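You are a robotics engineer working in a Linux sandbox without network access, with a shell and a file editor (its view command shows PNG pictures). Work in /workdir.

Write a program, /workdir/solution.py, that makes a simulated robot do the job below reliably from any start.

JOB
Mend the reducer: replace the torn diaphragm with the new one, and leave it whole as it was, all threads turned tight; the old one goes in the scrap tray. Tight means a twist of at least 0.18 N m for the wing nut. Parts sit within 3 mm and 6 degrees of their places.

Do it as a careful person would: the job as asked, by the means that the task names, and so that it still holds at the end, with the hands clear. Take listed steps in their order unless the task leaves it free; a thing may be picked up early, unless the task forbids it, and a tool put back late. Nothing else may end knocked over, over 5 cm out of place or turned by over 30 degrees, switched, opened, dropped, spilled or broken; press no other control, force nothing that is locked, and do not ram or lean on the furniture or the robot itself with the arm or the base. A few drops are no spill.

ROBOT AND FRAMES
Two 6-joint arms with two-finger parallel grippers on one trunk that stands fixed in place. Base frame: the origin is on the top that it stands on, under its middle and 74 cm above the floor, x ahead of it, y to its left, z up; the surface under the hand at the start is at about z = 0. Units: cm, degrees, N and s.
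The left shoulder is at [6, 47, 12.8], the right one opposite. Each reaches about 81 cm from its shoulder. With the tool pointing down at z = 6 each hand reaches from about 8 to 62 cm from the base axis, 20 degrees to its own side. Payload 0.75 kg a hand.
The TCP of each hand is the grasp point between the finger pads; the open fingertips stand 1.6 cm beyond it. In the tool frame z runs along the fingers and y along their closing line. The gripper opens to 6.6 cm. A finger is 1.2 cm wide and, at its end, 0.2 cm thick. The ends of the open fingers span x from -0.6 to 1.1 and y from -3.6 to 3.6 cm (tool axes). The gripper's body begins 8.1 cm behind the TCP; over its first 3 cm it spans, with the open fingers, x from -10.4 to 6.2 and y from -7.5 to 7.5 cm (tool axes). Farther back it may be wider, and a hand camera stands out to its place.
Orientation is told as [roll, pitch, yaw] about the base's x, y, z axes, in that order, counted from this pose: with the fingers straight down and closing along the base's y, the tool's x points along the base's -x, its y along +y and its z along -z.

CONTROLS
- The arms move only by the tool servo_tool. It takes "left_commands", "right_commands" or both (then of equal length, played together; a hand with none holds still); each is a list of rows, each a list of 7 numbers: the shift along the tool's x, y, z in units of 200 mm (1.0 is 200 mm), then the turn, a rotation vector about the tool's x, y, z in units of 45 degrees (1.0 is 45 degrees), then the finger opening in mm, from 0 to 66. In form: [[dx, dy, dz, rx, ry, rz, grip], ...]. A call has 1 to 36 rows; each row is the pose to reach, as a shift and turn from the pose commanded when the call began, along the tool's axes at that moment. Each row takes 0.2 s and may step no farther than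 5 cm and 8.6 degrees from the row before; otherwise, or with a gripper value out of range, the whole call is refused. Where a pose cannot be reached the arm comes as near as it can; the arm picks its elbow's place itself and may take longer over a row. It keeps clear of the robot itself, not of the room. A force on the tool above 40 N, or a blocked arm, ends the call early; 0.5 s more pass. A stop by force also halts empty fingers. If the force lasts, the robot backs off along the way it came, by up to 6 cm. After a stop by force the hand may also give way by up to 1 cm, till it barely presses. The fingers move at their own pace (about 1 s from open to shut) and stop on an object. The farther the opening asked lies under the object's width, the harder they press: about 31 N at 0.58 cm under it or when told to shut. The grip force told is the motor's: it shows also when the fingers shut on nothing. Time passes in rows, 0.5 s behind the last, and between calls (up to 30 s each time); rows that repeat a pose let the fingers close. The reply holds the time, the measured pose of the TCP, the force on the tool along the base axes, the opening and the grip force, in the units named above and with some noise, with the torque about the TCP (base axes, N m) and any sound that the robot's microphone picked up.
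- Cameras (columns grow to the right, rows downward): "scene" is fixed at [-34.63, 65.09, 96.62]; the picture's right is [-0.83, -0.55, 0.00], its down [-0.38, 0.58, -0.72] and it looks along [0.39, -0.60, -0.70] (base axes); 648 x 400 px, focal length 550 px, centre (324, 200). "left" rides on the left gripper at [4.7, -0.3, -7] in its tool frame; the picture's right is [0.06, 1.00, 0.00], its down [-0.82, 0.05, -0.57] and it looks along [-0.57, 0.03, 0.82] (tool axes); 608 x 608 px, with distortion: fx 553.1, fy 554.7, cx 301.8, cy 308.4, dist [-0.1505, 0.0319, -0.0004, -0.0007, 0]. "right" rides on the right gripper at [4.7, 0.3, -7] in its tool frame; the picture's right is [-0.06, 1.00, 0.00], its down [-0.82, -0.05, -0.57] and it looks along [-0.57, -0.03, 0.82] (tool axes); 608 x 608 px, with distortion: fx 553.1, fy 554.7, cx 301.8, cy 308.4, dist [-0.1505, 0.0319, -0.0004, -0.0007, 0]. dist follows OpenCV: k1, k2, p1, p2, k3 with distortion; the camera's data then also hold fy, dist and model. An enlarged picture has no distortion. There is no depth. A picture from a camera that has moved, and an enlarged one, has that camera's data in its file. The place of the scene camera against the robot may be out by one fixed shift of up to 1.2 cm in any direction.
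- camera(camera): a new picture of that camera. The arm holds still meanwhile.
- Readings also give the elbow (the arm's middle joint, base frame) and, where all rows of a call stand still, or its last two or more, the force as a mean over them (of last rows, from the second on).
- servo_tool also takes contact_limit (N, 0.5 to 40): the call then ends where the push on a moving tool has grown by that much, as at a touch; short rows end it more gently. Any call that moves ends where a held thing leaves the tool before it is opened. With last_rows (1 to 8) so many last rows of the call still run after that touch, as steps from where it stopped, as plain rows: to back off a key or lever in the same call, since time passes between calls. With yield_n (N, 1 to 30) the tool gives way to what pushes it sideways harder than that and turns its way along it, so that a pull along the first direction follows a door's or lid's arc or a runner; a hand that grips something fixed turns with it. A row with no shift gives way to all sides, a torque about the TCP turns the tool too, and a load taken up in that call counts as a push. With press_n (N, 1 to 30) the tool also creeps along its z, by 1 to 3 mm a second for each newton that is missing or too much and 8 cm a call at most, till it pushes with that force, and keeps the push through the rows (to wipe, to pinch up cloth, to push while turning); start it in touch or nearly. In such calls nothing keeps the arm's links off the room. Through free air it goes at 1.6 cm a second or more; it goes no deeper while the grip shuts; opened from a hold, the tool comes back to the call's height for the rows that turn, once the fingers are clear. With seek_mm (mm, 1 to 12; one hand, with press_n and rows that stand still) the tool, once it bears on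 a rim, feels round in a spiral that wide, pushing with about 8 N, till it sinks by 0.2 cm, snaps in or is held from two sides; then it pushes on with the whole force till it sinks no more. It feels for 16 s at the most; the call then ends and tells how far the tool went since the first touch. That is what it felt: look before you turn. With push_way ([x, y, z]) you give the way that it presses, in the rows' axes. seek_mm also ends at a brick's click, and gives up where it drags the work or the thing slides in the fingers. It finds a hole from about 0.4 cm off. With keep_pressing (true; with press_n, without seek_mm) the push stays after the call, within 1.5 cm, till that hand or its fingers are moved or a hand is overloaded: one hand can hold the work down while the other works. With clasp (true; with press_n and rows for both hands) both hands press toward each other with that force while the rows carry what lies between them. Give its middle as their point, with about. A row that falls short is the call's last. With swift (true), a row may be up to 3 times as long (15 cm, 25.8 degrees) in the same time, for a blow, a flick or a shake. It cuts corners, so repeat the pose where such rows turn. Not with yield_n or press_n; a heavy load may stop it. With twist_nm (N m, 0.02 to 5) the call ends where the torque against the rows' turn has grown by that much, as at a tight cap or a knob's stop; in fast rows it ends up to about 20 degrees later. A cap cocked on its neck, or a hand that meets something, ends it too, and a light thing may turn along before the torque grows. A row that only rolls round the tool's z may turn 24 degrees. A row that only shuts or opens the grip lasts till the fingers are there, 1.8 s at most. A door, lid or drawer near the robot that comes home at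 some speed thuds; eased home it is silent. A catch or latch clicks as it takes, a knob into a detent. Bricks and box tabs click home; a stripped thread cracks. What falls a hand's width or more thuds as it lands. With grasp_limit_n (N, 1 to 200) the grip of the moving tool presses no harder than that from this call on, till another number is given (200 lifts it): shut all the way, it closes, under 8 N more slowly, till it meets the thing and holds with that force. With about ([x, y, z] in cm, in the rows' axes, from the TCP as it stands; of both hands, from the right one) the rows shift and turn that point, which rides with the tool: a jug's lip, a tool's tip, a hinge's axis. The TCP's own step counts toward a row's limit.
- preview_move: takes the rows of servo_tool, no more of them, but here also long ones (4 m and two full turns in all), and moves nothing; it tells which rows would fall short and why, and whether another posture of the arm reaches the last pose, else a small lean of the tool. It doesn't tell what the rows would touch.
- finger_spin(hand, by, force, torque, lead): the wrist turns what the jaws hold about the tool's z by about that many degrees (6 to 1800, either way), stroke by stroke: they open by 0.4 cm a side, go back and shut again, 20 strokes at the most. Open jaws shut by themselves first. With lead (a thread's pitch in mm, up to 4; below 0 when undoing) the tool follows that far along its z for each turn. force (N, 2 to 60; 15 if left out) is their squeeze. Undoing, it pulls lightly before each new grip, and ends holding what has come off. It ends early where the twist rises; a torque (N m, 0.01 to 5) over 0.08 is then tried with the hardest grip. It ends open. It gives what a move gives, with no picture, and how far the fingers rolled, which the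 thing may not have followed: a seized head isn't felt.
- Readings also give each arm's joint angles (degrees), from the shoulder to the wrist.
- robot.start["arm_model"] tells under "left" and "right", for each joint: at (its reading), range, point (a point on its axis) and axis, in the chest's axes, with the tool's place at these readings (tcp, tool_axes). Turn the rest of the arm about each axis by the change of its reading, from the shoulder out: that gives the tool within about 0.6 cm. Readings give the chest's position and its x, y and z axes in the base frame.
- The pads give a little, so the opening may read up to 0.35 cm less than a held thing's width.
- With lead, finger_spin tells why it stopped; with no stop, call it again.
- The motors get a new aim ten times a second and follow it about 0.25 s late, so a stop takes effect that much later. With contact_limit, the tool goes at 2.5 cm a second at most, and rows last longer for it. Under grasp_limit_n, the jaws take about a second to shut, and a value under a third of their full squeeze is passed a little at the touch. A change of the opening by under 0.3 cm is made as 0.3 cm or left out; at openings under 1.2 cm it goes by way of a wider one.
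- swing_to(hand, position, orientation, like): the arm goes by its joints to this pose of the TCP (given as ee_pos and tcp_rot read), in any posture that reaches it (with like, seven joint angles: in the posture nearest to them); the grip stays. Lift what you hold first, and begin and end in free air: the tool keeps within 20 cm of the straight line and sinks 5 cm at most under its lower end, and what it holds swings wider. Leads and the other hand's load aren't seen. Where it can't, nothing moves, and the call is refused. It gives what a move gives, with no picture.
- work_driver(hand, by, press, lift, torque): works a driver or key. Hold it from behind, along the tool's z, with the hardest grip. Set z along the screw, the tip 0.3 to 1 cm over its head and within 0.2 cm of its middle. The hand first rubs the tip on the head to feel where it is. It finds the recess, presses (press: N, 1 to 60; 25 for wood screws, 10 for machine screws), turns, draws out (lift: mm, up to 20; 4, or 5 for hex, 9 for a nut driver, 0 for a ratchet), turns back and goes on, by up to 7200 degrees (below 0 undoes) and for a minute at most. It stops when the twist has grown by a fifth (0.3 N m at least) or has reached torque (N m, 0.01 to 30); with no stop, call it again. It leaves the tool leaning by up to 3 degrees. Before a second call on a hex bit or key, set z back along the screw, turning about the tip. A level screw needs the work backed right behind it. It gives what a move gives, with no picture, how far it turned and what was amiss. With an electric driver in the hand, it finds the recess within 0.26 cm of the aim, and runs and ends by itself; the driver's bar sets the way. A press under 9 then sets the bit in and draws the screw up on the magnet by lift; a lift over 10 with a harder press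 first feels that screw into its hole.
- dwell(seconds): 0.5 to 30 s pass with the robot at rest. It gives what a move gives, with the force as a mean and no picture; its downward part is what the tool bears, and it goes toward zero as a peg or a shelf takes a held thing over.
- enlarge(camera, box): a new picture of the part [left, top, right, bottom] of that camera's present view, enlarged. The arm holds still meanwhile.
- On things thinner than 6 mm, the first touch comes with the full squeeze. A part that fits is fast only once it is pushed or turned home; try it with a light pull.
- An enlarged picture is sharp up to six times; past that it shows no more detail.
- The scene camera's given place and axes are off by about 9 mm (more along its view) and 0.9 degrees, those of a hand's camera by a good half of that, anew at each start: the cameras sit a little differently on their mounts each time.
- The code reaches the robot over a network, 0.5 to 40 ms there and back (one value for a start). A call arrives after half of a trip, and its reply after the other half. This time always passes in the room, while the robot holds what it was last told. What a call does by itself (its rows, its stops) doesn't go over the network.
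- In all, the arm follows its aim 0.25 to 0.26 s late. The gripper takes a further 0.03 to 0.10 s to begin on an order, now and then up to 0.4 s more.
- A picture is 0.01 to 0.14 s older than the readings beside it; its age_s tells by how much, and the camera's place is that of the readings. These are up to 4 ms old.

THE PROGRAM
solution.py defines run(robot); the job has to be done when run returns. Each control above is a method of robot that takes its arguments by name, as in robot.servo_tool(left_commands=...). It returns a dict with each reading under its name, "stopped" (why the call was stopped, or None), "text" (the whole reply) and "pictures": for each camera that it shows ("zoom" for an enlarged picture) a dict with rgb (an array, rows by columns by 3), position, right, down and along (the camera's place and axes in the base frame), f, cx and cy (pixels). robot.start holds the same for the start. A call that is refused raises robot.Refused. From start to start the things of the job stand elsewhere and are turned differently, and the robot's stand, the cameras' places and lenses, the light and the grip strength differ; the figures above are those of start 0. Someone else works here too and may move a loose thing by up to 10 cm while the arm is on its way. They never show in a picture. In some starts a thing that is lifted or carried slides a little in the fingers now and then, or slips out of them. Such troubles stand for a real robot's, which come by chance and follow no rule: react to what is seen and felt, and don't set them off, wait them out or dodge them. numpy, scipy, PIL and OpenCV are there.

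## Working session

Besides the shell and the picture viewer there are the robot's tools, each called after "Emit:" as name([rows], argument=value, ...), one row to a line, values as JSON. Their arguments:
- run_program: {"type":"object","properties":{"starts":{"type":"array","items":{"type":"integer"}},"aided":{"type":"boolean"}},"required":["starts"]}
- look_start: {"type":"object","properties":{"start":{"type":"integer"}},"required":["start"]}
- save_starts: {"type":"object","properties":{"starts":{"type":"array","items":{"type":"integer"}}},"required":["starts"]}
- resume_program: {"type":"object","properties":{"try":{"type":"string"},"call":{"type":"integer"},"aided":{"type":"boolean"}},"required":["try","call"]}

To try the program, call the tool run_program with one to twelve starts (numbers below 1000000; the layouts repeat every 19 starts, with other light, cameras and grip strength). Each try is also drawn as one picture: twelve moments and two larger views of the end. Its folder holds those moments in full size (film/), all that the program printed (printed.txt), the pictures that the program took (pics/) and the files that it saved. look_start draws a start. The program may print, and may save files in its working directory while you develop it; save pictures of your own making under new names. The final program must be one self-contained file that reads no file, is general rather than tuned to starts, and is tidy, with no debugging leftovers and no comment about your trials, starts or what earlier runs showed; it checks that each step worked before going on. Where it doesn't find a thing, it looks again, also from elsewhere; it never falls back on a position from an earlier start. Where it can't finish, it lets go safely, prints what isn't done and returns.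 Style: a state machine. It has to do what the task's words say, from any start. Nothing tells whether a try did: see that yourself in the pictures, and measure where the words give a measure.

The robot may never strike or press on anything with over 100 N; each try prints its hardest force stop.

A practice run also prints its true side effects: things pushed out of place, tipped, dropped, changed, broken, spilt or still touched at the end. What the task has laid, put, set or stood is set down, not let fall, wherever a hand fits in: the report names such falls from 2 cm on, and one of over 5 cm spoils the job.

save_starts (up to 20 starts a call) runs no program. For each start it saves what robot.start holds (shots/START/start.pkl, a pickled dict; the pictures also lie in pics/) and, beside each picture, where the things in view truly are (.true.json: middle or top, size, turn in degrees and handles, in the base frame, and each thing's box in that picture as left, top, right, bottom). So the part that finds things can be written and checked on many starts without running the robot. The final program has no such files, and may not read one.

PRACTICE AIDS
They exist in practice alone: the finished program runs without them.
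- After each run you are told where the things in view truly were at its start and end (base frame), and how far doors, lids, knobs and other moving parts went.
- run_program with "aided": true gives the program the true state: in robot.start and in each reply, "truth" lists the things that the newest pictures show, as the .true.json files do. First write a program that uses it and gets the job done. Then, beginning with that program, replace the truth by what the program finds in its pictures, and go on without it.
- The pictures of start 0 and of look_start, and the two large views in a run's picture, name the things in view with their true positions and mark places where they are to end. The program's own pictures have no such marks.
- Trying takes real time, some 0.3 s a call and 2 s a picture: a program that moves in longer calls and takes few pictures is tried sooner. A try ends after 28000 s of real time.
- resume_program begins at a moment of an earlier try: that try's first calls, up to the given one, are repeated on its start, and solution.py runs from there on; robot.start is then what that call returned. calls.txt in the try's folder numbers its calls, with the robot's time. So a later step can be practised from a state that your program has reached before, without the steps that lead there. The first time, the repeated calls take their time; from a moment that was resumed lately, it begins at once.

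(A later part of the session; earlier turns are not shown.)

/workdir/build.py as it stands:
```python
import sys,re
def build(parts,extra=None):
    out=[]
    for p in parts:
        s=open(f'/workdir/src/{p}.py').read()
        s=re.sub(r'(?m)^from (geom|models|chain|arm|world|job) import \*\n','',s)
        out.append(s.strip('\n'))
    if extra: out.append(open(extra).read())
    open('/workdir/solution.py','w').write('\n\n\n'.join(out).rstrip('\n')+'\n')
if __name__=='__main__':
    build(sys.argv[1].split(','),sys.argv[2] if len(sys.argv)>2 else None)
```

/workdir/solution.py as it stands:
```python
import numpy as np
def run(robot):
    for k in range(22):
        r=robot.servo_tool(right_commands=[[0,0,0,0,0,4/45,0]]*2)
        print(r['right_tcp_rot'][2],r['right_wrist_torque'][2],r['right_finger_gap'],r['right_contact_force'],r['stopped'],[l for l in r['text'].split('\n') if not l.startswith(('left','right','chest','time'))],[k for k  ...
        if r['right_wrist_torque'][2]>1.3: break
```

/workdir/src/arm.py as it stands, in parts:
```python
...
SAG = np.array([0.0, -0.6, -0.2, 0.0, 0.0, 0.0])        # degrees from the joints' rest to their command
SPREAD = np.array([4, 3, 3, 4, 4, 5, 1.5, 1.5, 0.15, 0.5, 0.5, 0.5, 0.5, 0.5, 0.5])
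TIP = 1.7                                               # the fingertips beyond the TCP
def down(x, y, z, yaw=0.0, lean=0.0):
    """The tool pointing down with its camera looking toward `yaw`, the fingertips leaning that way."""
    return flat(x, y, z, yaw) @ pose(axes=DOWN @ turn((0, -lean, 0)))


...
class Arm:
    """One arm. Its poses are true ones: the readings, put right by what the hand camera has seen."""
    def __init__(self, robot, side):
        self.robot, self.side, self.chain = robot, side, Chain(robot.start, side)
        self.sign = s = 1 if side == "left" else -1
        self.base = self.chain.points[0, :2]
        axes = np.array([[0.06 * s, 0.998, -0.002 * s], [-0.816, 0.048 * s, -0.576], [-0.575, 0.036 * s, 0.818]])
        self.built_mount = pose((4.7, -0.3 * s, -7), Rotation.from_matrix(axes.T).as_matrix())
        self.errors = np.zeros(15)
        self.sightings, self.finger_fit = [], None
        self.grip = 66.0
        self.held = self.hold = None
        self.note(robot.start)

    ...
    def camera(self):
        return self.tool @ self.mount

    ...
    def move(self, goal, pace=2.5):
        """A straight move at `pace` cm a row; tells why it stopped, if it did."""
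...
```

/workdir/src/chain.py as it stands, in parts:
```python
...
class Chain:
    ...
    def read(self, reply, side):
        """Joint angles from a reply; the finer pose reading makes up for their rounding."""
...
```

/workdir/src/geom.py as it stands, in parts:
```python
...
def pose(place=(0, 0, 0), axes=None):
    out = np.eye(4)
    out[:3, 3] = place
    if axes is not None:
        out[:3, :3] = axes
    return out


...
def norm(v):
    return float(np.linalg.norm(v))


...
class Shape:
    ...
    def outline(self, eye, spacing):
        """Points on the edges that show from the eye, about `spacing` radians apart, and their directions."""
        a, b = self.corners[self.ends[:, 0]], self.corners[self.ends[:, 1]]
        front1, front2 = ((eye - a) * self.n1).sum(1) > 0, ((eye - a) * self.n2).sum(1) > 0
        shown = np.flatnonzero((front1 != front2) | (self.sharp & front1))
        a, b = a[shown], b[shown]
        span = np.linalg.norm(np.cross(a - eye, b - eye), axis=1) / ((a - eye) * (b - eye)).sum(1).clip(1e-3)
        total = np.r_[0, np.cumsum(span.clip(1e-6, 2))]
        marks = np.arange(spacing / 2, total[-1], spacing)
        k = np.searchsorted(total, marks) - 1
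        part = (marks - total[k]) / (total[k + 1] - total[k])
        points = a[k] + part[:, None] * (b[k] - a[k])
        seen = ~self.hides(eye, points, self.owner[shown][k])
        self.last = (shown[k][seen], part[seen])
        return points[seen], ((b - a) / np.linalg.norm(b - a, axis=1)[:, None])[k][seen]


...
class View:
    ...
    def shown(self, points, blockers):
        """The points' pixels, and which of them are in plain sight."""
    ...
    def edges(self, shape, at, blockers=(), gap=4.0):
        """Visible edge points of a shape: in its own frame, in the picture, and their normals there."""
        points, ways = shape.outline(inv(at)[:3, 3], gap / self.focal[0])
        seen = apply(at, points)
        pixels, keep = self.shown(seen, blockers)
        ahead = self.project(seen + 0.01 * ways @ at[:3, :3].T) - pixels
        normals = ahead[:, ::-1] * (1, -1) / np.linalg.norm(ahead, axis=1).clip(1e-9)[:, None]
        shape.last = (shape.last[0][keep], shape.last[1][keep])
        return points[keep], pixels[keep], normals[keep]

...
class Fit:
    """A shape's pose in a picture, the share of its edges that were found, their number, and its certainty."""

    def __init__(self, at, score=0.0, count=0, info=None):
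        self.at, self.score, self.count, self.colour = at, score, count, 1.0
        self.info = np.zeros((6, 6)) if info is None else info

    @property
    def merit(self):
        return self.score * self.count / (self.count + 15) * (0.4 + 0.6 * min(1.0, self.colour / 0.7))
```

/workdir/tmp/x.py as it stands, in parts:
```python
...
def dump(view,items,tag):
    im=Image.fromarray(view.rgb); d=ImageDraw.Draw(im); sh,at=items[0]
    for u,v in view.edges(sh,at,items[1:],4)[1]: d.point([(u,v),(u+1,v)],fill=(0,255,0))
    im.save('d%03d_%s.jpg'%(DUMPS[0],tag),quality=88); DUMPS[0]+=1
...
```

```bash
cd /workdir; cat src/job.py; cat e5.py
```

```text
from world import *

# ---------------------------------------------------------------- the job

SWEEP = 240         # degrees of the wrist's range that are used over a nut
RUN_TIPS = 6.6      # the fingertips' height while they run a nut: opened there, they clear the dome


def yaw_above(tool, low):
    """The tool's yaw, counted within the sweep that begins at `low`."""
    return low + SWEEP / 2 + wrap(heading(tool) - low - SWEEP / 2)


class Job:
    def __init__(self, robot):
        self.robot, self.bench = robot, Bench()
        self.left, self.right = self.arms = Arm(robot, "left"), Arm(robot, "right")

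    # -- getting about

    def go(self, arm, goal, pace=2.5):
        stopped = arm.move(goal, pace)
        self.check_hold(arm)
        if stopped and "left the tool" not in stopped:
            raise Trouble(f"the {arm.side} hand: {stopped}")
        if stopped or norm(gap_between(goal, arm.tool)[:3]) > 1.5:
            if arm.move(goal, pace) or norm(gap_between(goal, arm.tool)[:3]) > 2.5:
                raise Trouble(f"the {arm.side} hand doesn't get to its place")

    def travel(self, arm, goal):
        """Up, across and down again, no higher than the things on the way ask for."""
        start, thing = arm.tool, arm.held
        below, radius = (arm.hold[2, 3] + 1.2, thing.radius + 1.5) if thing else (TIP + 1.5, 5.0)
        height = self.bench.top_between(start, goal, max(radius, 4.0), thing) + below
        if apart(start, goal) < 1.0 and abs(wrap(heading(goal) - heading(start))) < 10:
            return self.go(arm, goal)
        if start[2, 3] < height - 0.4:
            self.go(arm, raised(start, height - start[2, 3]), 1.5)
        if goal[2, 3] < height - 0.4:
            self.go(arm, raised(goal, height - goal[2, 3]))
        self.go(arm, goal, 2.5 if goal[2, 3] >= height - 0.4 else 1.5)

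    def park(self, arm):
        x, y = arm.base + (22, 3 * arm.sign)
        if norm(arm.tool[:2, 3] - (x, y)) > 3:
            self.travel(arm, down(x, y, 22, arm.bearing((x, y))))

    def call(self, arm):
        """Sends the other arm out of the way, and has this one learn its errors before its first work."""
        self.park(self.right if arm is self.left else self.left)
        if len(arm.sightings) < 4:
            self.calibrate(arm)
        return arm

    def nearer(self, at):
        return self.call(min(self.arms, key=lambda arm: norm(at[:2, 3] - arm.base) + 4 * (arm is self.right)))

    # -- seeing

    def blockers(self, arm, skip=(), reducer=False):
        """What may hide things from the hand camera, in that camera's frame."""
        back, bench = inv(arm.camera), self.bench
        out = [(fingers(arm.gap + 0.1 * (arm.held is not None)), inv(arm.mount))]
        for thing in bench.things:
            if thing is arm.held and thing not in skip:
                out.append((thing.shape, inv(arm.mount) @ arm.hold))
            elif thing not in skip and thing.at is not None and thing is not bench.tray:
                out.append((thing.shape, back @ thing.at))
        return out + [(OPEN, back @ bench.reducer)] * reducer

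    def sight(self, arm, view=None, wide=False):
        """The reducer's pose as this camera has it now, or None; a good view also goes into the calibration."""
        bench, view = self.bench, view or arm.look()
        closed = arm.held is not bench.cover and bench.cover.at[2, 3] > 4 and apart(bench.cover.at, bench.reducer) < 0.5
        shape, blockers = CLOSED if closed else OPEN, self.blockers(arm, [bench.torn, bench.fresh, bench.cover][:2 + closed])
        guess = inv(arm.camera) @ bench.reducer
        if wide:
            guesses = [guess @ flat(0, 0, z, yaw) for yaw in range(-15, 16, 3) for z in (-1.2, 0, 1.2)]
            fit = view.search(shape, guesses, 150, [2, 2, 2, 5, 5, 8], blockers)
        else:
            fit = view.search(shape, [guess], 24, [0.3, 0.3, 0.3, 0.7, 0.7, 0.7], blockers, 2, 2)
        log('sight', arm.side, fit, pose_step(inv(bench.reducer) @ arm.camera @ fit.at)); dump(view, [(shape, fit.at)] + blockers, 'sight')
        if fit.score < 0.45 or fit.count < 150:
            return None
        if arm.held is not bench.cover:
            arm.sightings = arm.sightings[:5] + arm.sightings[5:][-9:]
            arm.sightings.append((arm.q, fit.at, softened(fit.info, 0.05, 0.15), bench.reducer))
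            arm.calibrate()
        return arm.camera @ fit.at

    def calibrate(self, arm):
        bench = self.bench
        middle, bearing = apply(bench.reducer, (0, 0, 5)), arm.bearing(bench.reducer[:, 3])
        arm.grip = 66.0
        for change, distance in ((0, 26), (45, 19), (-45, 19), (90, 21), (-90, 21), (0, 17), (20, 30), (-20, 23)):
            self.travel(arm, bench.viewpoint(arm, middle, distance, bearing + change))
            self.sight(arm, wide=len(arm.sightings) < 3)
            if len(arm.sightings) >= 6:
                break
        log('errors', arm.errors, arm.finger_fit)
        if len(arm.sightings) < 4 or arm.finger_fit is None:
            arm.sightings = []
            raise Trouble(f"the {arm.side} camera doesn't find the reducer")

    def spot(self, arm, thing, view, around, radius, level=True):
        """Looks for a thing within `radius` of a pose; notes and returns where it is, or None."""
        back = inv(arm.camera)
        steps = np.arange(-(radius // 4), radius // 4 + 1) * 4.0
        yaws = (0,) if thing.period is None or radius < 1 else range(0, thing.period, 12)
        guesses = [back @ pose((x, y, 0)) @ around @ flat(0, 0, 0, yaw) for x in steps for y in steps for yaw in yaws]
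        guesses = [g for g in guesses if g[2, 3] > 3 and view.inside(view.project(g[None, :3, 3]), -60)[0]]
        if not guesses:
            return None
        window = min(radius, 2.6) * view.focal[0] / min(g[2, 3] for g in guesses)
        inside = apart(around, self.bench.reducer) < 7 and around[2, 3] > 4
        blockers = self.blockers(arm, [thing], not inside)
        slack = [1, 1, 0.04, 0.3, 0.3, 10] if level else [1, 1, 0.5, 5, 5, 10]
        fit = view.search(thing.shape, guesses, window, slack, blockers, 2 if thing.radius < 2 or radius < 1 else 3)
        at = arm.camera @ fit.at
        log('spot', thing.name, fit, pose_step(at)); dump(view, [(thing.shape, fit.at)] + blockers, 'spot')
        if fit.score < (0.35 if radius < 1 else 0.45) or fit.count < 50:
            return None
        if thing.period:
            at = at @ flat(0, 0, 0, thing.period * round(wrap(yaw_of(around) - yaw_of(at)) / thing.period))
        thing.at = at
        return at

    def find(self, arm, thing):
        """Finds a thing where it was last seen or, by wider and wider looks, near there."""
        last = upright(thing.at)
        near = 15 + 1.2 * thing.radius
        for distance, radius, change in ((near, 3, 0), (30, 12, 0), (30, 12, 120), (30, 12, -120)):
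            arm.grip = 66.0
            self.travel(arm, self.bench.viewpoint(arm, last[:3, 3], distance, heading(arm.tool) + change))
            if self.spot(arm, thing, arm.look(), last, radius) is not None:
                return
        raise Trouble(f"the {thing.name} isn't found")

    def measure_hold(self, arm, view=None):
        """Where the held thing sits in the fingers."""
        thing, view = arm.held, view or arm.look()
        guess = inv(arm.mount) @ arm.hold
        yaws = (0,) if thing.period is None else (0, -20, -10, 10, 20) if thing.radius < 2 else (0, -5, 5)
        blockers = self.blockers(arm, self.bench.things)
        fit = view.search(thing.shape, [guess @ flat(0, 0, z, yaw) for yaw in yaws for z in (0, -0.4)], 40,
                          [0.4, 0.4, 0.4, 5, 5, 10], blockers, 2)
        log('hold', thing.name, fit, pose_step(pose(axes=DOWN) @ arm.mount @ fit.at), arm.gap); dump(view, [(thing.shape, fit.at)] + blockers, 'hold')
        if fit.score < 0.4:
            raise Trouble(f"the {thing.name} isn't seen in the fingers")
        arm.hold = arm.mount @ fit.at

    # -- taking and setting down

    def check_hold(self, arm):
        thing = arm.held
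        if thing is not None and arm.gap < thing.width - 0.55:
            thing.at, arm.held = upright(arm.tool @ arm.hold, 0.0), None
            raise Trouble(f"the {thing.name} slipped out of the fingers")

    def grasp_pose(self, thing, at, yaw, lean=0.0):
        """The tool's pose with its fingertips at the thing's place for them."""
        tool = down(0, 0, 0, yaw, lean)
        return pose(apply(upright(at), (0, 0, thing.tips)) - apply(tool, (0, 0, TIP))) @ tool

    def plan_grasp(self, arm, thing, goal=None):
        """A yaw and lean that serve to take the thing and, if a goal is given, to set it down there."""
        if thing.period is None:
            ways = [(arm.bearing(thing.at[:, 3]) + change, lean) for change in range(-165, 166, 15) for lean in (0, 12, 24)]
        else:
            ways = [(yaw_of(thing.at) + thing.turned + change, 0) for change in (0, 180)]
        options = []
        for yaw, lean in ways:
            tools = [self.grasp_pose(thing, thing.at, yaw, lean)]
            tools.append(raised(tools[0], 3.5))
            if goal is not None:
                tools.append(self.grasp_pose(thing, goal, yaw + yaw_of(goal) - yaw_of(thing.at), lean))
                tools.append(raised(tools[2], 3.0))
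            options.append((lean / 4 + abs(wrap(yaw - heading(arm.tool))) / 200, tools))
        tool = self.bench.choose(arm, options)[0]
        return heading(tool), np.degrees(np.arcsin(-tool[2, 0]))

    def lower(self, arm, goal, start=1.6, step=0.4):
        """Comes down onto a pose from just above it; tells how far short it stays."""
        self.go(arm, raised(goal, start), 1.0)
        arm.settle(raised(goal, start), 0.2, 0.5)
        short = arm.descend(goal, step)
        self.check_hold(arm)
        return short

    def clamp(self, arm, thing):
        arm.relax()
        arm.set_grip(0)
        if abs(arm.gap - thing.width) > 0.35:
            raise Trouble(f"the fingers didn't shut on the {thing.name}")
        arm.held, arm.hold = thing, inv(arm.tool) @ thing.at

    def take(self, arm, thing, goal=None, lift=1.5):
        self.find(arm, thing)
        yaw, lean = self.plan_grasp(arm, thing, goal)
        arm.grip = 10 * (thing.width + 2.2)
        self.travel(arm, raised(self.grasp_pose(thing, thing.at, yaw, lean), 3.5))
        before = thing.at
        if self.spot(arm, thing, arm.look(), upright(before), 0.9) is None:
            raise Trouble(f"the {thing.name} is no longer where it was")
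        if thing.period:
            yaw += wrap(yaw_of(thing.at) - yaw_of(before))
        tool = self.grasp_pose(thing, thing.at, yaw, lean)
        if self.lower(arm, tool, 1.9) > 0.35:
            raise Trouble(f"the fingers don't get down to the {thing.name}")
        self.clamp(arm, thing)
        self.go(arm, raised(tool, lift), 0.4)
        self.measure_hold(arm)

    def release(self, arm, rise=3.5):
        """Opens the fingers and draws them straight up."""
        thing, tool = arm.held, arm.tool
        arm.relax()
        if thing is not None:
            thing.at = tool @ arm.hold
            arm.held = None
            arm.set_grip(thing.width + 1.0)
        self.go(arm, raised(tool, rise), 0.8)

    def tool_for(self, arm, at, yaw=None):
        """The tool's pose that brings the held thing to a pose; with a yaw for the tool, the thing's own is free."""
        tool = at @ inv(arm.hold)
        return tool if yaw is None else at @ flat(0, 0, 0, yaw - heading(tool)) @ inv(arm.hold)

    def set_down(self, arm, at, yaw):
        thing = arm.held
        self.travel(arm, raised(self.tool_for(arm, at, yaw), 1.8))
        self.measure_hold(arm)
        short = self.lower(arm, self.tool_for(arm, raised(at, -0.35), yaw)) - 0.35
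        log('set down', thing.name, short, arm.force)
        if short > 0.5:
            raise Trouble(f"the {thing.name} meets something on its way down")
        self.release(arm)
        thing.at = upright(thing.at, at[2, 3])

    def put_aside(self, arm):
        tool = self.bench.free_spot(arm, arm.held, self.arms)
        self.set_down(arm, flat(*tool[:2, 3]), heading(tool))

    # -- the nuts

    def stroke_range(self, arm, stud):
        """The yaw at which the hand's sweep over a stud begins."""
        bearing, (x, y) = arm.bearing(stud[:, 3]), stud[:2, 3]
        costs = {change: self.bench.risk(down(x, y, RUN_TIPS + TIP, bearing + change)) for change in range(-165, 166, 15)}
        low = min(range(-165, -74, 15), key=lambda low: sum(costs[low + k] for k in range(0, SWEEP + 1, 15)) + abs(low + 120) / 100)
        return bearing + low

    def read_nut(self, arm, side):
        """Looks at a stud from above; returns its pose, and notes how its nut stands, if it has one."""
        bench, nut, view = self.bench, self.bench.nuts[side], arm.look()
        reducer = self.sight(arm, view)
        stud = upright(bench.stud(side, 0, reducer))
        back = inv(arm.camera) @ bench.stud(side, 0, reducer)
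        blockers = self.blockers(arm, [nut], True)
        guesses = [back @ flat(0, 0, z, yaw) for z in (LUG_TOP, 5.9, THREAD_TOP) for yaw in range(0, 180, 12)]
        fit = view.search(NUT, guesses, 12, [0.04, 0.04, 0.4, 1, 1, 10], blockers, 2)
        seen = inv(back) @ fit.at
        log('nut', side, fit, pose_step(seen)); dump(view, [(NUT, fit.at)] + blockers, 'nut')
        if fit.score < 0.45 or norm(seen[:2, 3]) > 0.25:
            raise Trouble("a wing nut isn't seen on its stud")
        nut.at = stud @ upright(seen)
        return stud

    def straddle(self, arm, side, way):
        """Sets the open fingers down on both sides of a nut's hub, with room to turn it that way."""
        bench, nut = self.bench, self.bench.nuts[side]
        low = self.stroke_range(arm, bench.stud(side))
        x, y = bench.stud(side)[:2, 3]
        arm.grip = 22.0
        for _ in range(2):
            first = low + 5 if way > 0 else low + SWEEP - 185
            yaw = first + (yaw_of(nut.at) + 90 - first) % 180
            self.travel(arm, down(x, y, 8.6 + TIP, yaw))
            before, stud = yaw_of(nut.at), self.read_nut(arm, side)
            change = wrap(yaw_of(nut.at) - before, 180)
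            if abs(change) < 12:
                break
        tool = stud @ down(0, 0, max(LUG_TOP, nut.at[2, 3] - stud[2, 3]) + nut.tips + TIP, yaw + change - yaw_of(stud))
        if self.lower(arm, tool, 1.9) > 0.3:
            raise Trouble("the fingers don't get down beside a wing nut")
        arm.relax()
        return stud, low

    def stroke(self, arm, low, end, pace, twist):
        """Shuts on the wings, or on the hub if that is high enough, and turns to a yaw; True if the twist ends it."""
        arm.set_grip(0.8)
        if arm.gap > 1.7:
            raise Trouble("the fingers shut on a wing nut's tips")
        for _ in range(3):
            stopped = arm.roll(end - yaw_above(arm.tool, low), pace, twist_nm=twist)
            log('stroke', round(yaw_above(arm.tool, low)), arm.tool[:3, 3], arm.reply[arm.side + '_wrist_torque'][2], arm.gap, stopped)
            if not stopped or "left the tool" not in stopped:
                return bool(stopped)
        return False

    def go_back(self, arm, stud, low, way):
        """Lets go of the wings and takes them again half a turn earlier, if the wrist has room for that."""
        lag = 0 if arm.gap > 1.1 else 12
        yaw = yaw_above(arm.tool, low) - way * lag
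        arm.set_grip(2.2)
        tool = stud @ down(0, 0, RUN_TIPS + TIP, yaw - yaw_of(stud))
        if not arm.settle(tool, 0.17, 0.2, 6) and arm.tool[2, 3] < tool[2, 3] - 0.25:
            raise Trouble("the hand doesn't keep its place over a wing nut")
        if low - 10 < yaw - way * 180 < low + SWEEP + 10:
            arm.set_grip(4.1)
            if arm.roll(yaw - way * 180 - yaw_above(arm.tool, low)):
                raise Trouble("the fingers meet something beside a wing nut")

    def comes_off(self, arm):
        """Tries a nut with a light pull on its hub."""
        arm.set_grip(0)
        before = arm.tool[2, 3]
        arm.press(-3.0, 12)
        log('pull', arm.tool[2, 3] - before, arm.force, arm.gap)
        if arm.tool[2, 3] > before + 0.2 and arm.gap > 1.05:
            return True
        arm.relax()
        return False

    def nut_off(self, side):
        bench, nut = self.bench, self.bench.nuts[side]
        arm = self.nearer(bench.stud(side))
        stud, low = self.straddle(arm, side, 1)
        needed = (THREAD_TOP - max(LUG_TOP, nut.at[2, 3] - stud[2, 3])) / (PITCH / 2)
        arm.set_grip(0)
        arm.roll(50, 7.0, twist_nm=0.6)
        for strokes in range(1, 22):
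            self.go_back(arm, stud, low, 1)
            if self.stroke(arm, low, low + SWEEP - 20, 12.0, 0.3):
                self.stroke(arm, low, low + 20, 12.0, 0.3)
                self.stroke(arm, low, low + SWEEP - 10, 12.0, 0.3)
            tool = arm.tool
            if strokes > needed - 2 and arm.gap > 1.1 and self.comes_off(arm):
                break
        else:
            raise Trouble("a wing nut doesn't come off")
        arm.held, arm.hold = nut, inv(tool) @ flat(*stud[:2, 3], stud[2, 3] + THREAD_TOP, heading(tool) - 90)
        self.go(arm, raised(tool, 2.0), 0.4)
        self.measure_hold(arm)
        self.put_aside(arm)

    def cover_off(self):
        cover = self.bench.cover
        arm = self.nearer(cover.at)
        self.take(arm, cover, lift=3.2)
        self.put_aside(arm)

    def torn_out(self):
        bench = self.bench
        arm = self.call(self.right)
        self.take(arm, bench.torn, lift=3.5)
        self.set_down(arm, raised(bench.tray.at, 0.4), arm.bearing(bench.tray.at[:, 3]))

    def fit_on(self, arm, seat, entry, yaw=None):
        """Brings the held thing down onto a seat (a pose on the reducer), whose guide begins at the height `entry`."""
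        bench, thing = self.bench, arm.held
        depth, aside = entry - seat[2, 3], np.zeros(3)
        for k in range(6):
            self.travel(arm, raised(self.tool_for(arm, bench.reducer @ seat, yaw), depth + 1.5))
            view = arm.look()
            self.measure_hold(arm, view)
            reducer = None if thing is bench.cover else self.sight(arm, view)
            at = upright((bench.reducer if reducer is None else reducer) @ seat)
            tool = pose(aside) @ self.tool_for(arm, at, yaw)
            short = self.lower(arm, raised(tool, depth - 0.3), 1.6, 0.3)
            log('entry', short, pose_step(inv(at) @ arm.tool @ arm.hold), arm.force)
            arm.press(4.0, 8 + int(8 * depth))
            height = (arm.tool @ arm.hold)[2, 3] - at[2, 3]
            log('pressed', pose_step(inv(at) @ arm.tool @ arm.hold), arm.force)
            self.measure_hold(arm)
            height = (arm.tool @ arm.hold)[2, 3] - at[2, 3]
            log('seen', pose_step(inv(at) @ arm.tool @ arm.hold))
            if height < min(0.5 * depth, 0.45):
                return
            arm.relax()
        raise Trouble(f"the {thing.name} doesn't go into its place")

    def new_in(self):
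        bench = self.bench
        arm = self.nearer(bench.fresh.at)
        seat = flat(0, 0, SEAT_Z)
        self.take(arm, bench.fresh, bench.reducer @ seat)
        self.fit_on(arm, seat, FLANGE_Z + 0.1, arm.bearing(bench.reducer[:, 3]))
        self.release(arm)
        self.find(arm, bench.fresh)

    def cover_on(self):
        bench = self.bench
        arm = self.nearer(bench.cover.at)
        seat = flat(0, 0, FLANGE_Z)
        self.take(arm, bench.cover, bench.reducer @ seat)
        self.fit_on(arm, seat, STUD_TOP)
        self.release(arm)
        self.find(arm, bench.cover)

    def nut_on(self, side):
        bench, nut = self.bench, self.bench.nuts[side]
        arm = self.nearer(bench.stud(side))
        self.take(arm, nut)
        low = self.stroke_range(arm, bench.stud(side))
        self.fit_on(arm, flat(0, side * STUD_Y, THREAD_TOP), STUD_TOP, low + SWEEP - 30)
        self.release(arm)
        stud, low = self.straddle(arm, side, -1)
        for strokes in range(20):
            if self.stroke(arm, low, low + 20, 12.0 if strokes < 10 else 7.0, 0.15):
                break
            self.go_back(arm, stud, low, -1)
        arm.set_grip(2.2)
        self.release(arm)

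    def tighten(self, side, top=0.33):
        bench, nut = self.bench, self.bench.nuts[side]
        arm = self.nearer(bench.stud(side))
        stud, low = self.straddle(arm, side, -1)
        arm.set_grip(0)
        for _ in range(40):
            arm.roll(-3.0, hold=1)
            twist = arm.reply[arm.side + "_wrist_torque"][2]
            log('tighten', round(heading(arm.tool), 1), twist, arm.gap, arm.force, arm.tool[:3, 3], arm.reply.get('sound'), arm.reply['stopped'])
            if twist > top:
                break
        arm.relax()
        arm.set_grip(2.2)
        self.release(arm)
        self.read_nut(arm, side)
def run(robot):
    j=Job(robot); cheat(j); b=j.bench
    for a in j.arms: a.move(down(*(a.tool[:3,3]+(-8,6*a.sign,2))))
    j.park(j.right)
    for name,args in [('nut_off',(1,)),('nut_off',(-1,)),('cover_off',()),('torn_out',()),('new_in',()),('cover_on',()),('nut_on',(1,)),('nut_on',(-1,)),('tighten',(-1,)),('tighten',(1,)),('tighten',(-1,))]:
        log('=====',name,args); STAGE[0]=name
        getattr(j,name)(*args)
```

View /workdir/start0/pics/000_scene.png

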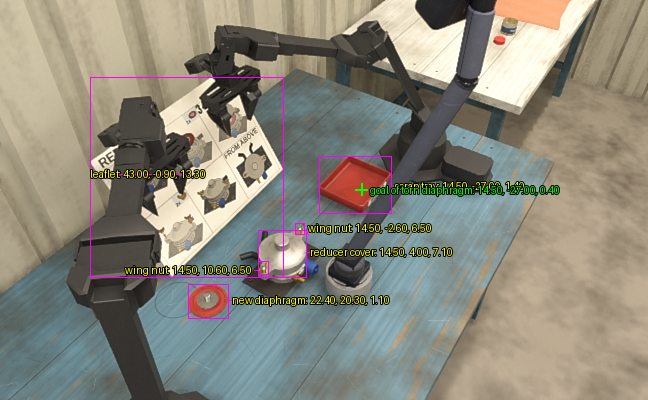

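```bash
cd /workdir; ls runs/027_start0 | head -20; grep -v "stroke" runs/027_start0/printed.txt | cut -c1-170 | head -150; cat t13.py
```

```text
calls.txt
d000_sight.jpg
d001_sight.jpg
d002_sight.jpg
d003_sight.jpg
d004_sight.jpg
d005_sight.jpg
d006_sight.jpg
d007_nut.jpg
d008_hold.jpg
d009_hold.jpg
d010_sight.jpg
d011_sight.jpg
d012_sight.jpg
d013_sight.jpg
d014_sight.jpg
d015_sight.jpg
d016_sight.jpg
d017_nut.jpg
d018_hold.jpg
[0] ===== nut_off (1,)
[0] sight left 0.66/688 [ 0.57 -0.31  0.04 -0.32 -1.78 -1.94]
[1] sight left 0.58/926 [ 0.13  0.07 -0.05  0.39 -0.32  0.04]
[2] sight left 0.65/746 [ 0.02 -0.13  0.03 -0.26 -0.16 -0.11]
[3] sight left 0.62/876 [ 0.02  0.03 -0.03 -0.01 -0.09  0.12]
[4] sight left 0.60/874 [-0.07  0.02  0.    0.06  0.12 -0.01]
[5] sight left 0.64/710 [-0.   -0.01 -0.   -0.02 -0.08  0.04]
[6] errors [-0.25 -0.33  0.36  1.46  0.18  1.65  0.25 -0.04  0.06  0.1  -0.31 -0.22  0.85 -0.17 -0.19] 0.81/285
[6] sight left 0.59/642 [ 0.   -0.03 -0.04 -0.13  0.03  0.03]
[7] nut 1 0.79/138 [ 0.   -0.03  5.61 -0.04 -0.23  0.29]
[8] pull 0.00 [ 0.    4.12 -5.57] 1.20
[8] pull 0.00 [-1.57  1.78 -6.87] 1.20
[8] pull 0.81 [ 1.03 -0.66 -4.85] 1.20
[8] hold wing nut 0.69/190 [   0.05   -0.02   -2.26    0.8    -0.31 -112.52] 1.20
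[9] hold wing nut 0.67/193 [   0.07   -0.02   -2.26    1.54   -0.83 -112.44] 1.20
[10] set down wing nut 0.05 [-0.4  3.4 -1.6]
[10] ===== nut_off (-1,)
[10] sight right 0.64/733 [-0.29  0.52 -0.22  0.67 -0.21  1.23]
[11] sight right 0.69/770 [ 0.02 -0.01  0.    0.11  0.18 -0.06]
[12] sight right 0.60/884 [ 0.09 -0.02 -0.03 -0.14 -0.09 -0.02]
[13] sight right 0.59/978 [-0.02  0.02  0.04 -0.05  0.03  0.09]
[14] sight right 0.62/896 [ 0.01 -0.1  -0.14 -0.16 -0.14  0.01]
[15] sight right 0.64/736 [ 0.02  0.02 -0.    0.09 -0.11  0.03]
[16] errors [ 0.44 -0.6   0.34 -0.1   0.64  1.65  0.56  0.11  0.02  0.5  -0.37  1.41  0.65  0.16  0.22] 0.84/256
[16] sight right 0.54/778 [ 0.05 -0.02 -0.01  0.2   0.06 -0.02]
[17] nut -1 0.66/160 [-0.01  0.05  5.59  0.09  0.15 -0.09]
[18] pull 0.01 [ 0.5  -1.76 -5.87] 1.20
[18] pull 0.98 [-0.36 -2.66 -5.46] 0.18
[18] pull 0.56 [-0.62 -0.09 -4.03] 1.20
[18] hold wing nut 0.65/245 [  -0.13    0.02   -1.85    0.23    0.62 -112.79] 1.20
[19] hold wing nut 0.64/246 [  -0.12    0.01   -1.87    0.22   -0.31 -112.83] 1.20
[20] set down wing nut 0.05 [0.3 0.8 9.7]
[20] ===== cover_off ()
[20] spot cover 0.57/461 [14.53  3.98  5.06 -0.01 -0.04  0.14]
[21] spot cover 0.59/543 [14.53  3.94  5.   -0.07 -0.08  0.13]
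[22] hold cover 0.67/545 [ 0.09  0.   -4.36  0.47  0.71  0.22] 3.16
[23] hold cover 0.69/551 [ 0.08 -0.01 -4.89  0.17  0.69 -3.58] 3.16
[24] set down cover -0.06 [-0.2  0.1  3.9]
[24] ===== torn_out ()
[24] spot torn diaphragm 0.58/464 [14.55  4.02  4.63 -0.1  -0.24 -1.03]
[25] spot torn diaphragm 0.62/480 [14.58  4.02  4.63  0.01 -0.33 -1.32]
[26] hold torn diaphragm 0.67/535 [-0.07  0.01 -2.7  -0.14  0.14 -6.63] 1.16
[27] hold torn diaphragm 0.71/536 [-0.07  0.01 -2.7  -0.14  0.07 -6.58] 1.16
[28] set down torn diaphragm -0.06 [-1.   2.5  8.8]
[28] ===== new_in ()
[28] spot new diaphragm 0.81/435 [22.38 20.23 -0.02  0.01 -0.05  1.78]
[29] spot new diaphragm 0.86/525 [22.35 20.22 -0.01 -0.03 -0.07  1.65]
[30] hold new diaphragm 0.77/604 [ 0.04 -0.02 -2.65  0.08  0.14 59.62] 1.16
[31] hold new diaphragm 0.78/595 [ 0.04 -0.02 -2.67  0.33 -0.11 58.2 ] 1.16
[32] sight left 0.49/482 [-0.05 -0.03 -0.02  0.03  0.14 -0.  ]
[33] entry 0.03 [ -0.05  -0.02   0.23   0.17   0.45 -20.46] [-0.5  0.   1.8]
[33] pressed [ -0.06  -0.03   0.04   0.18   0.5  -20.45] [-0.78  1.37  7.36]
[33] hold new diaphragm 0.76/599 [ 0.04  0.   -2.64  0.42 -0.84 57.9 ] 1.16
[34] seen [ -0.04  -0.02   0.07  -0.2   -0.1  -20.75]
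[34] spot new diaphragm 0.75/429 [ 14.4    3.98   4.63   0.    -0.03 -21.37]
[35] ===== cover_on ()
[35] spot cover 0.69/443 [ 32.12  36.21  -0.11   0.02  -0.08 -26.54]
[36] spot cover 0.63/541 [ 32.1   36.18  -0.03   0.08  -0.07 -26.57]
[37] hold cover 0.69/543 [-0.05  0.01 -4.44  0.41 -0.26 -0.16] 3.16
[38] hold cover 0.65/546 [-0.05  0.01 -4.45  0.41 -0.29 -0.17] 3.16
[39] entry -0.08 [-0.02  0.12  1.72  0.58 -0.34 -0.13] [ 0.8 -5.2  2.1]
[39] pressed [-0.04  0.12 -0.02  0.16 -0.37 -0.08] [-0.12 -0.9   4.64]
[39] hold cover 0.66/542 [-0.07  0.01 -4.44  0.33 -0.04 -0.17] 3.16
[40] seen [-0.06  0.12 -0.    0.07 -0.12 -0.08]
[40] spot cover 0.58/466 [14.44  3.98  5.02  0.02 -0.07  0.  ]
[41] ===== nut_on (1,)
[41] spot wing nut 0.75/137 [  9.97  19.71   0.03  -0.08   0.02 166.26]
[42] spot wing nut 0.76/161 [  9.94  19.73   0.03  -0.05   0.03 166.31]
[43] hold wing nut 0.72/207 [  0.04  -0.01  -1.92   0.83  -0.14 -90.03] 1.28
[44] hold wing nut 0.67/204 [  0.09  -0.01  -2.06   0.4   -0.15 -95.33] 1.28
[45] sight left 0.57/275 [-0.04  0.04 -0.05  0.15 -0.08  0.12]
[46] entry 0.07 [  0.    -0.02   0.64  -0.1   -0.22 -82.32] [0.2 0.5 2.9]
[46] pressed [  0.06  -0.01   0.02   0.06  -0.19 -82.22] [0.27 0.68 7.62]
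[46] hold wing nut 0.64/203 [  0.1   -0.02  -2.04   0.49  -0.09 -94.76] 1.28
[47] seen [  0.07  -0.01   0.03   0.14  -0.11 -81.64]
[47] sight left 0.62/298 [-0.01  0.03 -0.05  0.07 -0.39 -0.04]
[48] nut 1 0.69/180 [ 0.1  -0.03  6.26  0.12 -0.28 98.57]
[49] ===== nut_on (-1,)
[49] spot wing nut 0.74/151 [ 22.15 -11.63   0.07  -0.01  -0.02 -47.24]
[50] spot wing nut 0.66/183 [ 22.12 -11.61   0.07  -0.01  -0.01 -47.28]
[51] hold wing nut 0.65/248 [  0.06   0.01  -1.96   0.22  -0.64 -90.03] 1.28
[52] hold wing nut 0.69/247 [  0.07   0.01  -1.96   0.98  -1.18 -89.96] 1.28
[53] sight right 0.55/563 [-0.05 -0.05  0.01  0.12 -0.49 -0.13]
[54] entry -0.01 [ 0.11 -0.03  0.56  0.14 -0.4  49.31] [1.  1.8 4.1]
[54] pressed [ 0.13  0.02  0.03  0.31 -0.54 49.37] [0.85 1.92 8.43]
[54] hold wing nut 0.65/246 [  0.07   0.02  -1.97   2.27  -1.43 -89.91] 1.28
[55] seen [ 0.13  0.01  0.02  0.94  0.5  49.4 ]
[55] sight right 0.53/614 [ 0.01 -0.06  0.02  0.04 -0.38 -0.22]
[56] nut -1 0.72/201 [ 0.13  0.06  6.2   0.25  0.18 46.66]
[57] ===== tighten (-1,)
[57] sight right 0.52/634 [ 0.01 -0.06 -0.    0.   -0.41 -0.21]
[58] nut -1 0.77/165 [ 0.09  0.06  5.58 -0.02  0.41 32.42]
[59] sight right 0.51/723 [-0.04 -0.04 -0.02 -0.08 -0.12 -0.09]
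[60] nut -1 0.68/162 [ 0.09  0.07  5.61  0.29  0.06 32.36]
[61] tighten 119.50 0.10 1.28 [3.  8.4 1.8] [14.59 -2.63  7.45] None None
[61] tighten 116.30 0.09 1.28 [3.3 8.1 0.3] [14.59 -2.61  7.45] None None
[61] tighten 113.60 0.06 1.26 [2.  8.6 0.5] [14.59 -2.63  7.45] None None
[61] tighten 110.20 0.07 1.26 [3.4 8.1 0.6] [14.6  -2.64  7.45] None None
[61] tighten 107.10 0.04 1.24 [1.8 4.9 0. ] [14.59 -2.63  7.45] None None
[61] tighten 103.90 -0.02 1.20 [2.3 8.1 0.1] [14.58 -2.66  7.46] None None
[61] tighten 101.60 0.06 1.20 [2.5 4.7 0.2] [14.58 -2.66  7.45] None None
[61] tighten 98.70 0.15 1.20 [2.4 1.2 0.3] [14.58 -2.66  7.45] None None
[61] tighten 95.80 0.15 1.20 [ 3.5  5.5 -0.7] [14.59 -2.65  7.45] None None
[61] tighten 93.20 0.20 1.20 [ 2.6  8.5 -0.6] [14.59 -2.65  7.45] None None
[61] tighten 90.00 0.26 1.20 [3.  8.5 2.3] [14.59 -2.64  7.45] None None
[61] tighten 87.30 0.29 1.20 [4.6 4.1 0.4] [14.57 -2.64  7.45] None None
[61] tighten 84.40 0.31 1.20 [ 0.5 -0.9 -1.2] [14.58 -2.63  7.45] None None
[61] tighten 81.50 0.36 1.20 [ 2.8  4.8 -0.4] [14.57 -2.63  7.45] None None
[61] sight right 0.47/744 [ 0.05  0.05 -0.01  0.35 -0.6  -0.17]
[62] nut -1 0.68/153 [ 0.08  0.05  5.66  0.12  0.63 18.06]
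[63] ===== tighten (1,)
[63] sight left 0.62/296 [-0.03  0.01 -0.05  0.02 -0.17 -0.1 ]
[64] nut 1 0.70/137 [ 0.1   0.01  5.65 -0.04 -0.44 83.9 ]
[65] sight left 0.56/367 [ 0.01  0.   -0.04  0.09 -0.19  0.11]
[66] nut 1 0.71/140 [ 0.09  0.    5.66 -0.12 -0.17 83.94]
[67] tighten -8.40 0.07 1.28 [-1.2 -1.7 -0.1] [14.74 10.61  7.62] None None
[67] tighten -11.20 0.07 1.28 [-0.3 -0.9  0.1] [14.75 10.6   7.62] None None
[67] tighten -14.30 0.07 1.26 [-0.7 -0.5 -3.1] [14.74 10.57  7.65] None None
[67] tighten -17.70 0.02 1.26 [-0.8 -0.2 -2.6] [14.74 10.57  7.66] None None
[67] tighten -20.40 0.02 1.24 [-0.1 -1.1 -0.5] [14.74 10.55  7.67] None None
[67] tighten -23.60 0.03 1.22 [-1.   0.8  0. ] [14.73 10.55  7.68] None None
[67] tighten -26.40 0.07 1.20 [-0.1  0.5 -0.5] [14.72 10.54  7.68] None None
[67] tighten -28.90 0.11 1.20 [-2.1  4.3 -5.2] [14.72 10.54  7.69] None None
[67] tighten -31.90 0.17 1.20 [ 0.3 -1.3 -0.4] [14.71 10.51  7.7 ] None None
[67] tighten -34.70 0.16 1.22 [-1.   0.3  0.6] [14.7  10.52  7.69] None None
[67] tighten -37.80 0.23 1.22 [-0.7 -0.8  0.1] [14.69 10.5   7.7 ] None None
[67] tighten -40.50 0.25 1.22 [-0.8 -0.6  0.6] [14.7  10.49  7.69] None None
[67] tighten -43.40 0.27 1.24 [-1.8  1.  -0.6] [14.68 10.48  7.7 ] None None
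[67] tighten -46.60 0.29 1.24 [-2.   4.8 -3. ] [14.67 10.46  7.7 ] None None
[67] tighten -49.70 0.29 1.26 [-3.   2.2 -2.8] [14.67 10.46  7.68] None None
[67] tighten -52.20 0.33 1.26 [-1.6 -0.3  0.3] [14.66 10.44  7.68] None None
[67] tighten -54.90 0.35 1.26 [-1.9  1.  -2.1] [14.66 10.44  7.69] None None
[67] sight left 0.51/607 [-0.03 -0.   -0.    0.23 -0.18 -0.09]
[68] nut 1 0.73/135 [ 0.1  -0.01  5.57 -0.09 -0.1  69.79]
[69] ===== tighten (-1,)
[69] sight right 0.51/722 [ 0.07  0.03 -0.    0.44 -0.63 -0.5 ]
[70] nut -1 0.66/190 [ 0.11 -0.    5.76 -0.39  0.93 18.35]
[71] tighten 105.50 0.04 1.28 [2.  4.9 2.3] [14.59 -2.63  7.62] None None
[71] tighten 102.80 0.12 1.28 [2.  4.9 1.5] [14.59 -2.64  7.62] None None
[71] tighten 99.50 0.04 1.26 [0.6 1.6 0.3] [14.59 -2.64  7.62] None None
[71] tighten 96.30 0.06 1.26 [-0.2  0.5  0.7] [14.59 -2.64  7.62] None None
[71] tighten 93.30 -0.03 1.24 [ 0.4  0.2 -0.3] [14.59 -2.64  7.62] None None
[71] tighten 90.00 -0.08 1.20 [-0.6 -0.2  0.1] [14.58 -2.65  7.62] None None
[71] tighten 87.70 0.08 1.20 [1.  2.8 1. ] [14.58 -2.66  7.62] None None
[71] tighten 84.90 0.17 1.20 [ 0.4 -0.1 -0.3] [14.58 -2.65  7.63] None None
[71] tighten 82.40 0.28 1.20 [ 1.5  2.8 -0.7] [14.58 -2.65  7.63] None None
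[71] tighten 80.00 0.37 1.20 [0.9 3.3 1.7] [14.59 -2.63  7.63] None None
[71] sight right 0.47/804 [-0.07  0.01  0.    0.25  0.16  0.12]
[72] nut -1 0.67/156 [ 0.09  0.07  5.61  0.15  0.05 16.42]
from dev import *
from models import *
import time
np.set_printoptions(suppress=True,precision=1,linewidth=200)
MAST = Shape([], [lathe([(5.0, 0), (5.0, 6), (3.5, 11)], sides=12),
                  np.vstack([lathe([(2.8, 10)], sides=8), lathe([(2.8, 60)], (-14, 0), 8)])])
def truth(s):
    T=json.load(open(f'shots/{s}/pics/000_scene.true.json')); T=T if isinstance(T,list) else T.get('things',T)
    return {t['name']:t for t in T}
def scan(v,shape,xs,ys,yaws,step,shrink,tries,bl=()):
    back=inv(v.told)
    G=[back@flat(x,y,0,a) for x in np.arange(*xs,step) for y in np.arange(*ys,step) for a in yaws]
    G=[g for g in G if v.inside(v.project(g[None,:3,3]),-20)[0]]
    win=0.65*step*v.focal[0]/min(g[2,3] for g in G)
    return v.search(shape,G,win,[3,3,.1,.3,.3,10],[(MAST,back),*bl],shrink,tries)
for s in list(range(19))+list(range(100,120)):
    if s%2!=int(sys.argv[1]): continue
    v=View(loadpic(f'shots/{s}/pics/000_scene')); T=truth(s); out=[]; bl=[]
    for sh,name,args in ((CLOSED,'reducer cover',((6,50),(-30,35),range(0,360,15),14,2,12)),(LEAFLET,'leaflet',((30,70),(-24,36),range(-48,49,8),10,3,12)),(TRAY,'scrap tray',((0,50),(-50,50),range(0,180,15),14,2,12)),(FRESH,'new diaphragm',((0,50),(-50,50),[0],10,1,12))):
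        f=scan(v,sh,*args,bl); at=v.told@f.at; tr=T.get(name); bl.append((sh,f.at))
        e=at[:2,3]-(tr['centre'][:2] if tr else 0)
        if sh is CLOSED: e0=e.copy()
        else: e=e-e0
        out.append('%.2f (%.2f/%d c%.1f) %s %4.0f'%(f.merit,f.score,f.count,f.colour,e,wrap(yaw_of(at)-(tr['yaw'] if tr else 0)-90,360 if sh is CLOSED else 180)))
    print(s,' | '.join(out),flush=True)
```

```bash
cd /workdir; mkdir -p old; cp -r src old/src3; cp src/geom.py tmp/geom_dev.py
python3 - <<'E'
import re
s=open('src/geom.py').read()
s=s.replace("        self.last = (shown[k][seen], part[seen])\n","").replace("        shape.last = (shape.last[0][keep], shape.last[1][keep])\n","")
open('src/geom.py','w').write(s)
s=open('src/arm.py').read()
s=s.replace("4, 3, 3, 4, 4, 5, 1.5, 1.5, 0.15","4, 3, 3, 4, 4, 5, 3, 3, 0.15")
s=s.replace("        self.base = self.chain.points[0, :2]\n","")
s=s.replace('''    @property
    def tool(self):''','''    @property
    def base(self):
        return self.chain.points[0, :2] + self.errors[6:8]

    @property
    def tool(self):''')
open('src/arm.py','w').write(s)
E
cat > e6.py <<'E'
def run(robot):
    arms=[Arm(robot,'left'),Arm(robot,'right')]
    for a in arms:
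        t=a.tool; way=a.base-t[:2,3]; way=way/norm(way)*min(12,norm(way)-20)
        print(a.move(pose((*way,31-t[2,3]))@t),end=' ')
    for a in arms:
        print(a.move(down(a.base[0]+20,a.base[1],31,-100*a.sign)),end=' ')
    out=[]
    r=robot.camera(camera='scene'); out.append(dict(pic=r['pictures']['scene'],truth=r.get('truth'),side='scene'))
    for a in arms:
        for yaw in (-100,-60,-140):
            if yaw!=-100: a.move(down(a.base[0]+20,a.base[1],31,yaw*a.sign))
            r=robot.camera(camera=a.side); out.append(dict(pic=r['pictures'][a.side],truth=r.get('truth'),side=a.side,q=a.q,gap=a.gap))
    import pickle
    pickle.dump(dict(start={k:v for k,v in robot.start.items() if k!='pictures'},looks=out),open('survey.pkl','wb'))
E
python3 build.py geom,models,chain,arm e6.py; python3 -c "import solution"
```

```text
(no output)
```

Emit:
run_program(starts=[6,9,14], aided=true)

```text
start 6: the program ran to its end; ended at 21 s after 15 calls; force stops 0; side effects: none; picture: runs/030_start6/film.png
truly, at the start (base frame, cm): new diaphragm middle [15.1, 29.3, 1.1], turned -70.0 degrees; reducer cover middle [14.5, 9.0, 7.1], turned -90.0 degrees; wing nut middle [14.5, 15.6, 6.5], turned -90.0 degrees; wing nut middle [14.5, 2.4, 6.5], turned -90.0 degrees; scrap top [14.5, -22.0, 0.4], turned -90.0 degrees; leaflet middle [35.1, 20.7, 13.3], turned -90.0 degrees; scrap tray middle [14.5, -22.0, 1.4], turned -90.0 degrees; white spirit bottle middle [52.0, 68.0, 12.2], turned -100.0 degrees
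truly, at the end (base frame, cm): new diaphragm middle [15.1, 29.3, 1.1], turned -70.0 degrees; reducer cover middle [14.5, 9.0, 7.1], turned -90.0 degrees; wing nut middle [14.5, 15.6, 6.5], turned -90.0 degrees; wing nut middle [14.5, 2.4, 6.5], turned -90.0 degrees; scrap top [14.5, -22.0, 0.4], turned -90.0 degrees; lid middle [52.0, 68.0, 23.6], turned -100.0 degrees; leaflet middle [35.1, 20.7, 13.3], turned -90.0 degrees; white spirit bottle middle [52.0, 68.0, 12.2], turned -100.0 degrees; scrap tray middle [14.5, -22.0, 1.4], turned -90.0 degrees
None None None None

start 9: the program ran to its end; ended at 29 s after 17 calls; force stops 0; side effects: none; picture: runs/030_start9/film.png
truly, at the start (base frame, cm): new diaphragm middle [7.4, 22.7, 1.1], turned 133.0 degrees; reducer cover middle [19.5, 4.0, 7.1], turned -90.0 degrees; wing nut middle [19.5, 10.6, 6.5], turned -90.0 degrees; wing nut middle [19.5, -2.6, 6.5], turned -90.0 degrees; scrap top [19.5, -27.0, 0.4], turned -90.0 degrees; leaflet middle [38.3, -5.7, 13.3], turned -91.0 degrees; scrap tray middle [19.5, -27.0, 1.4], turned -90.0 degrees
truly, at the end (base frame, cm): new diaphragm middle [7.4, 22.7, 1.1], turned 133.0 degrees; reducer cover middle [19.5, 4.0, 7.1], turned -90.0 degrees; wing nut middle [19.5, 10.6, 6.5], turned -90.0 degrees; wing nut middle [19.5, -2.6, 6.5], turned -90.0 degrees; scrap top [19.5, -27.0, 0.4], turned -90.0 degrees; scrap tray middle [19.5, -27.0, 1.4], turned -90.0 degrees
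None None None None

start 14: the program ran to its end; ended at 29 s after 17 calls; force stops 0; side effects: none; picture: runs/030_start14/film.png
truly, at the start (base frame, cm): new diaphragm middle [16.0, 19.6, 1.1], turned -42.0 degrees; reducer cover middle [14.5, 4.0, 7.1], turned -90.0 degrees; wing nut middle [14.5, 10.6, 6.5], turned -90.0 degrees; wing nut middle [14.5, -2.6, 6.5], turned -90.0 degrees; leaflet middle [36.6, 13.5, 13.3], turned -87.0 degrees; scrap tray middle [14.5, -27.0, 1.4], turned -90.0 degrees
truly, at the end (base frame, cm): new diaphragm middle [16.0, 19.6, 1.1], turned -42.0 degrees; reducer cover middle [14.5, 4.0, 7.1], turned -90.0 degrees; wing nut middle [14.5, 10.6, 6.5], turned -90.0 degrees; wing nut middle [14.5, -2.6, 6.5], turned -90.0 degrees; scrap top [14.5, -27.0, 0.4], turned -90.0 degrees; scrap tray middle [14.5, -27.0, 1.4], turned -90.0 degrees; leaflet middle [36.6, 13.5, 13.3], turned -87.0 degrees
None None None None
```

```bash
cd /workdir; cat mont.py; python3 - <<'E'
import pickle,numpy as np
from PIL import Image
for s in (6,9):
    d=pickle.load(open(f'runs/030_start{s}/survey.pkl','rb'))
    im=Image.new('RGB',(1500,700))
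    im.paste(Image.fromarray(d['looks'][0]['pic']['rgb']).resize((486,300)),(0,0))
    for k,l in enumerate(d['looks'][1:]):
        im.paste(Image.fromarray(l['pic']['rgb']).resize((335,335)),(490+335*(k%3),340*(k//3)))
    im.save(f'tmp/sv{s}.png')
E
```

```text
import sys
from PIL import Image, ImageDraw
def mont(files,out,cols=2,scale=1.0):
    ims=[Image.open(f).convert('RGB') for f in files]
    if scale!=1: ims=[i.resize((int(i.width*scale),int(i.height*scale)),Image.LANCZOS) for i in ims]
    w=max(i.width for i in ims); h=max(i.height for i in ims)
    W=Image.new('RGB',(w*cols,h*((len(ims)+cols-1)//cols)))
    d=ImageDraw.Draw(W)
    for k,i in enumerate(ims):
        W.paste(i,((k%cols)*w,(k//cols)*h)); d.text(((k%cols)*w+3,(k//cols)*h+3),'/'.join(files[k].split('/')[-3:]),fill=(255,255,0))
    W.save(out)
if __name__=='__main__':
    mont(sys.argv[4:],sys.argv[1],int(sys.argv[2]),float(sys.argv[3]))
```

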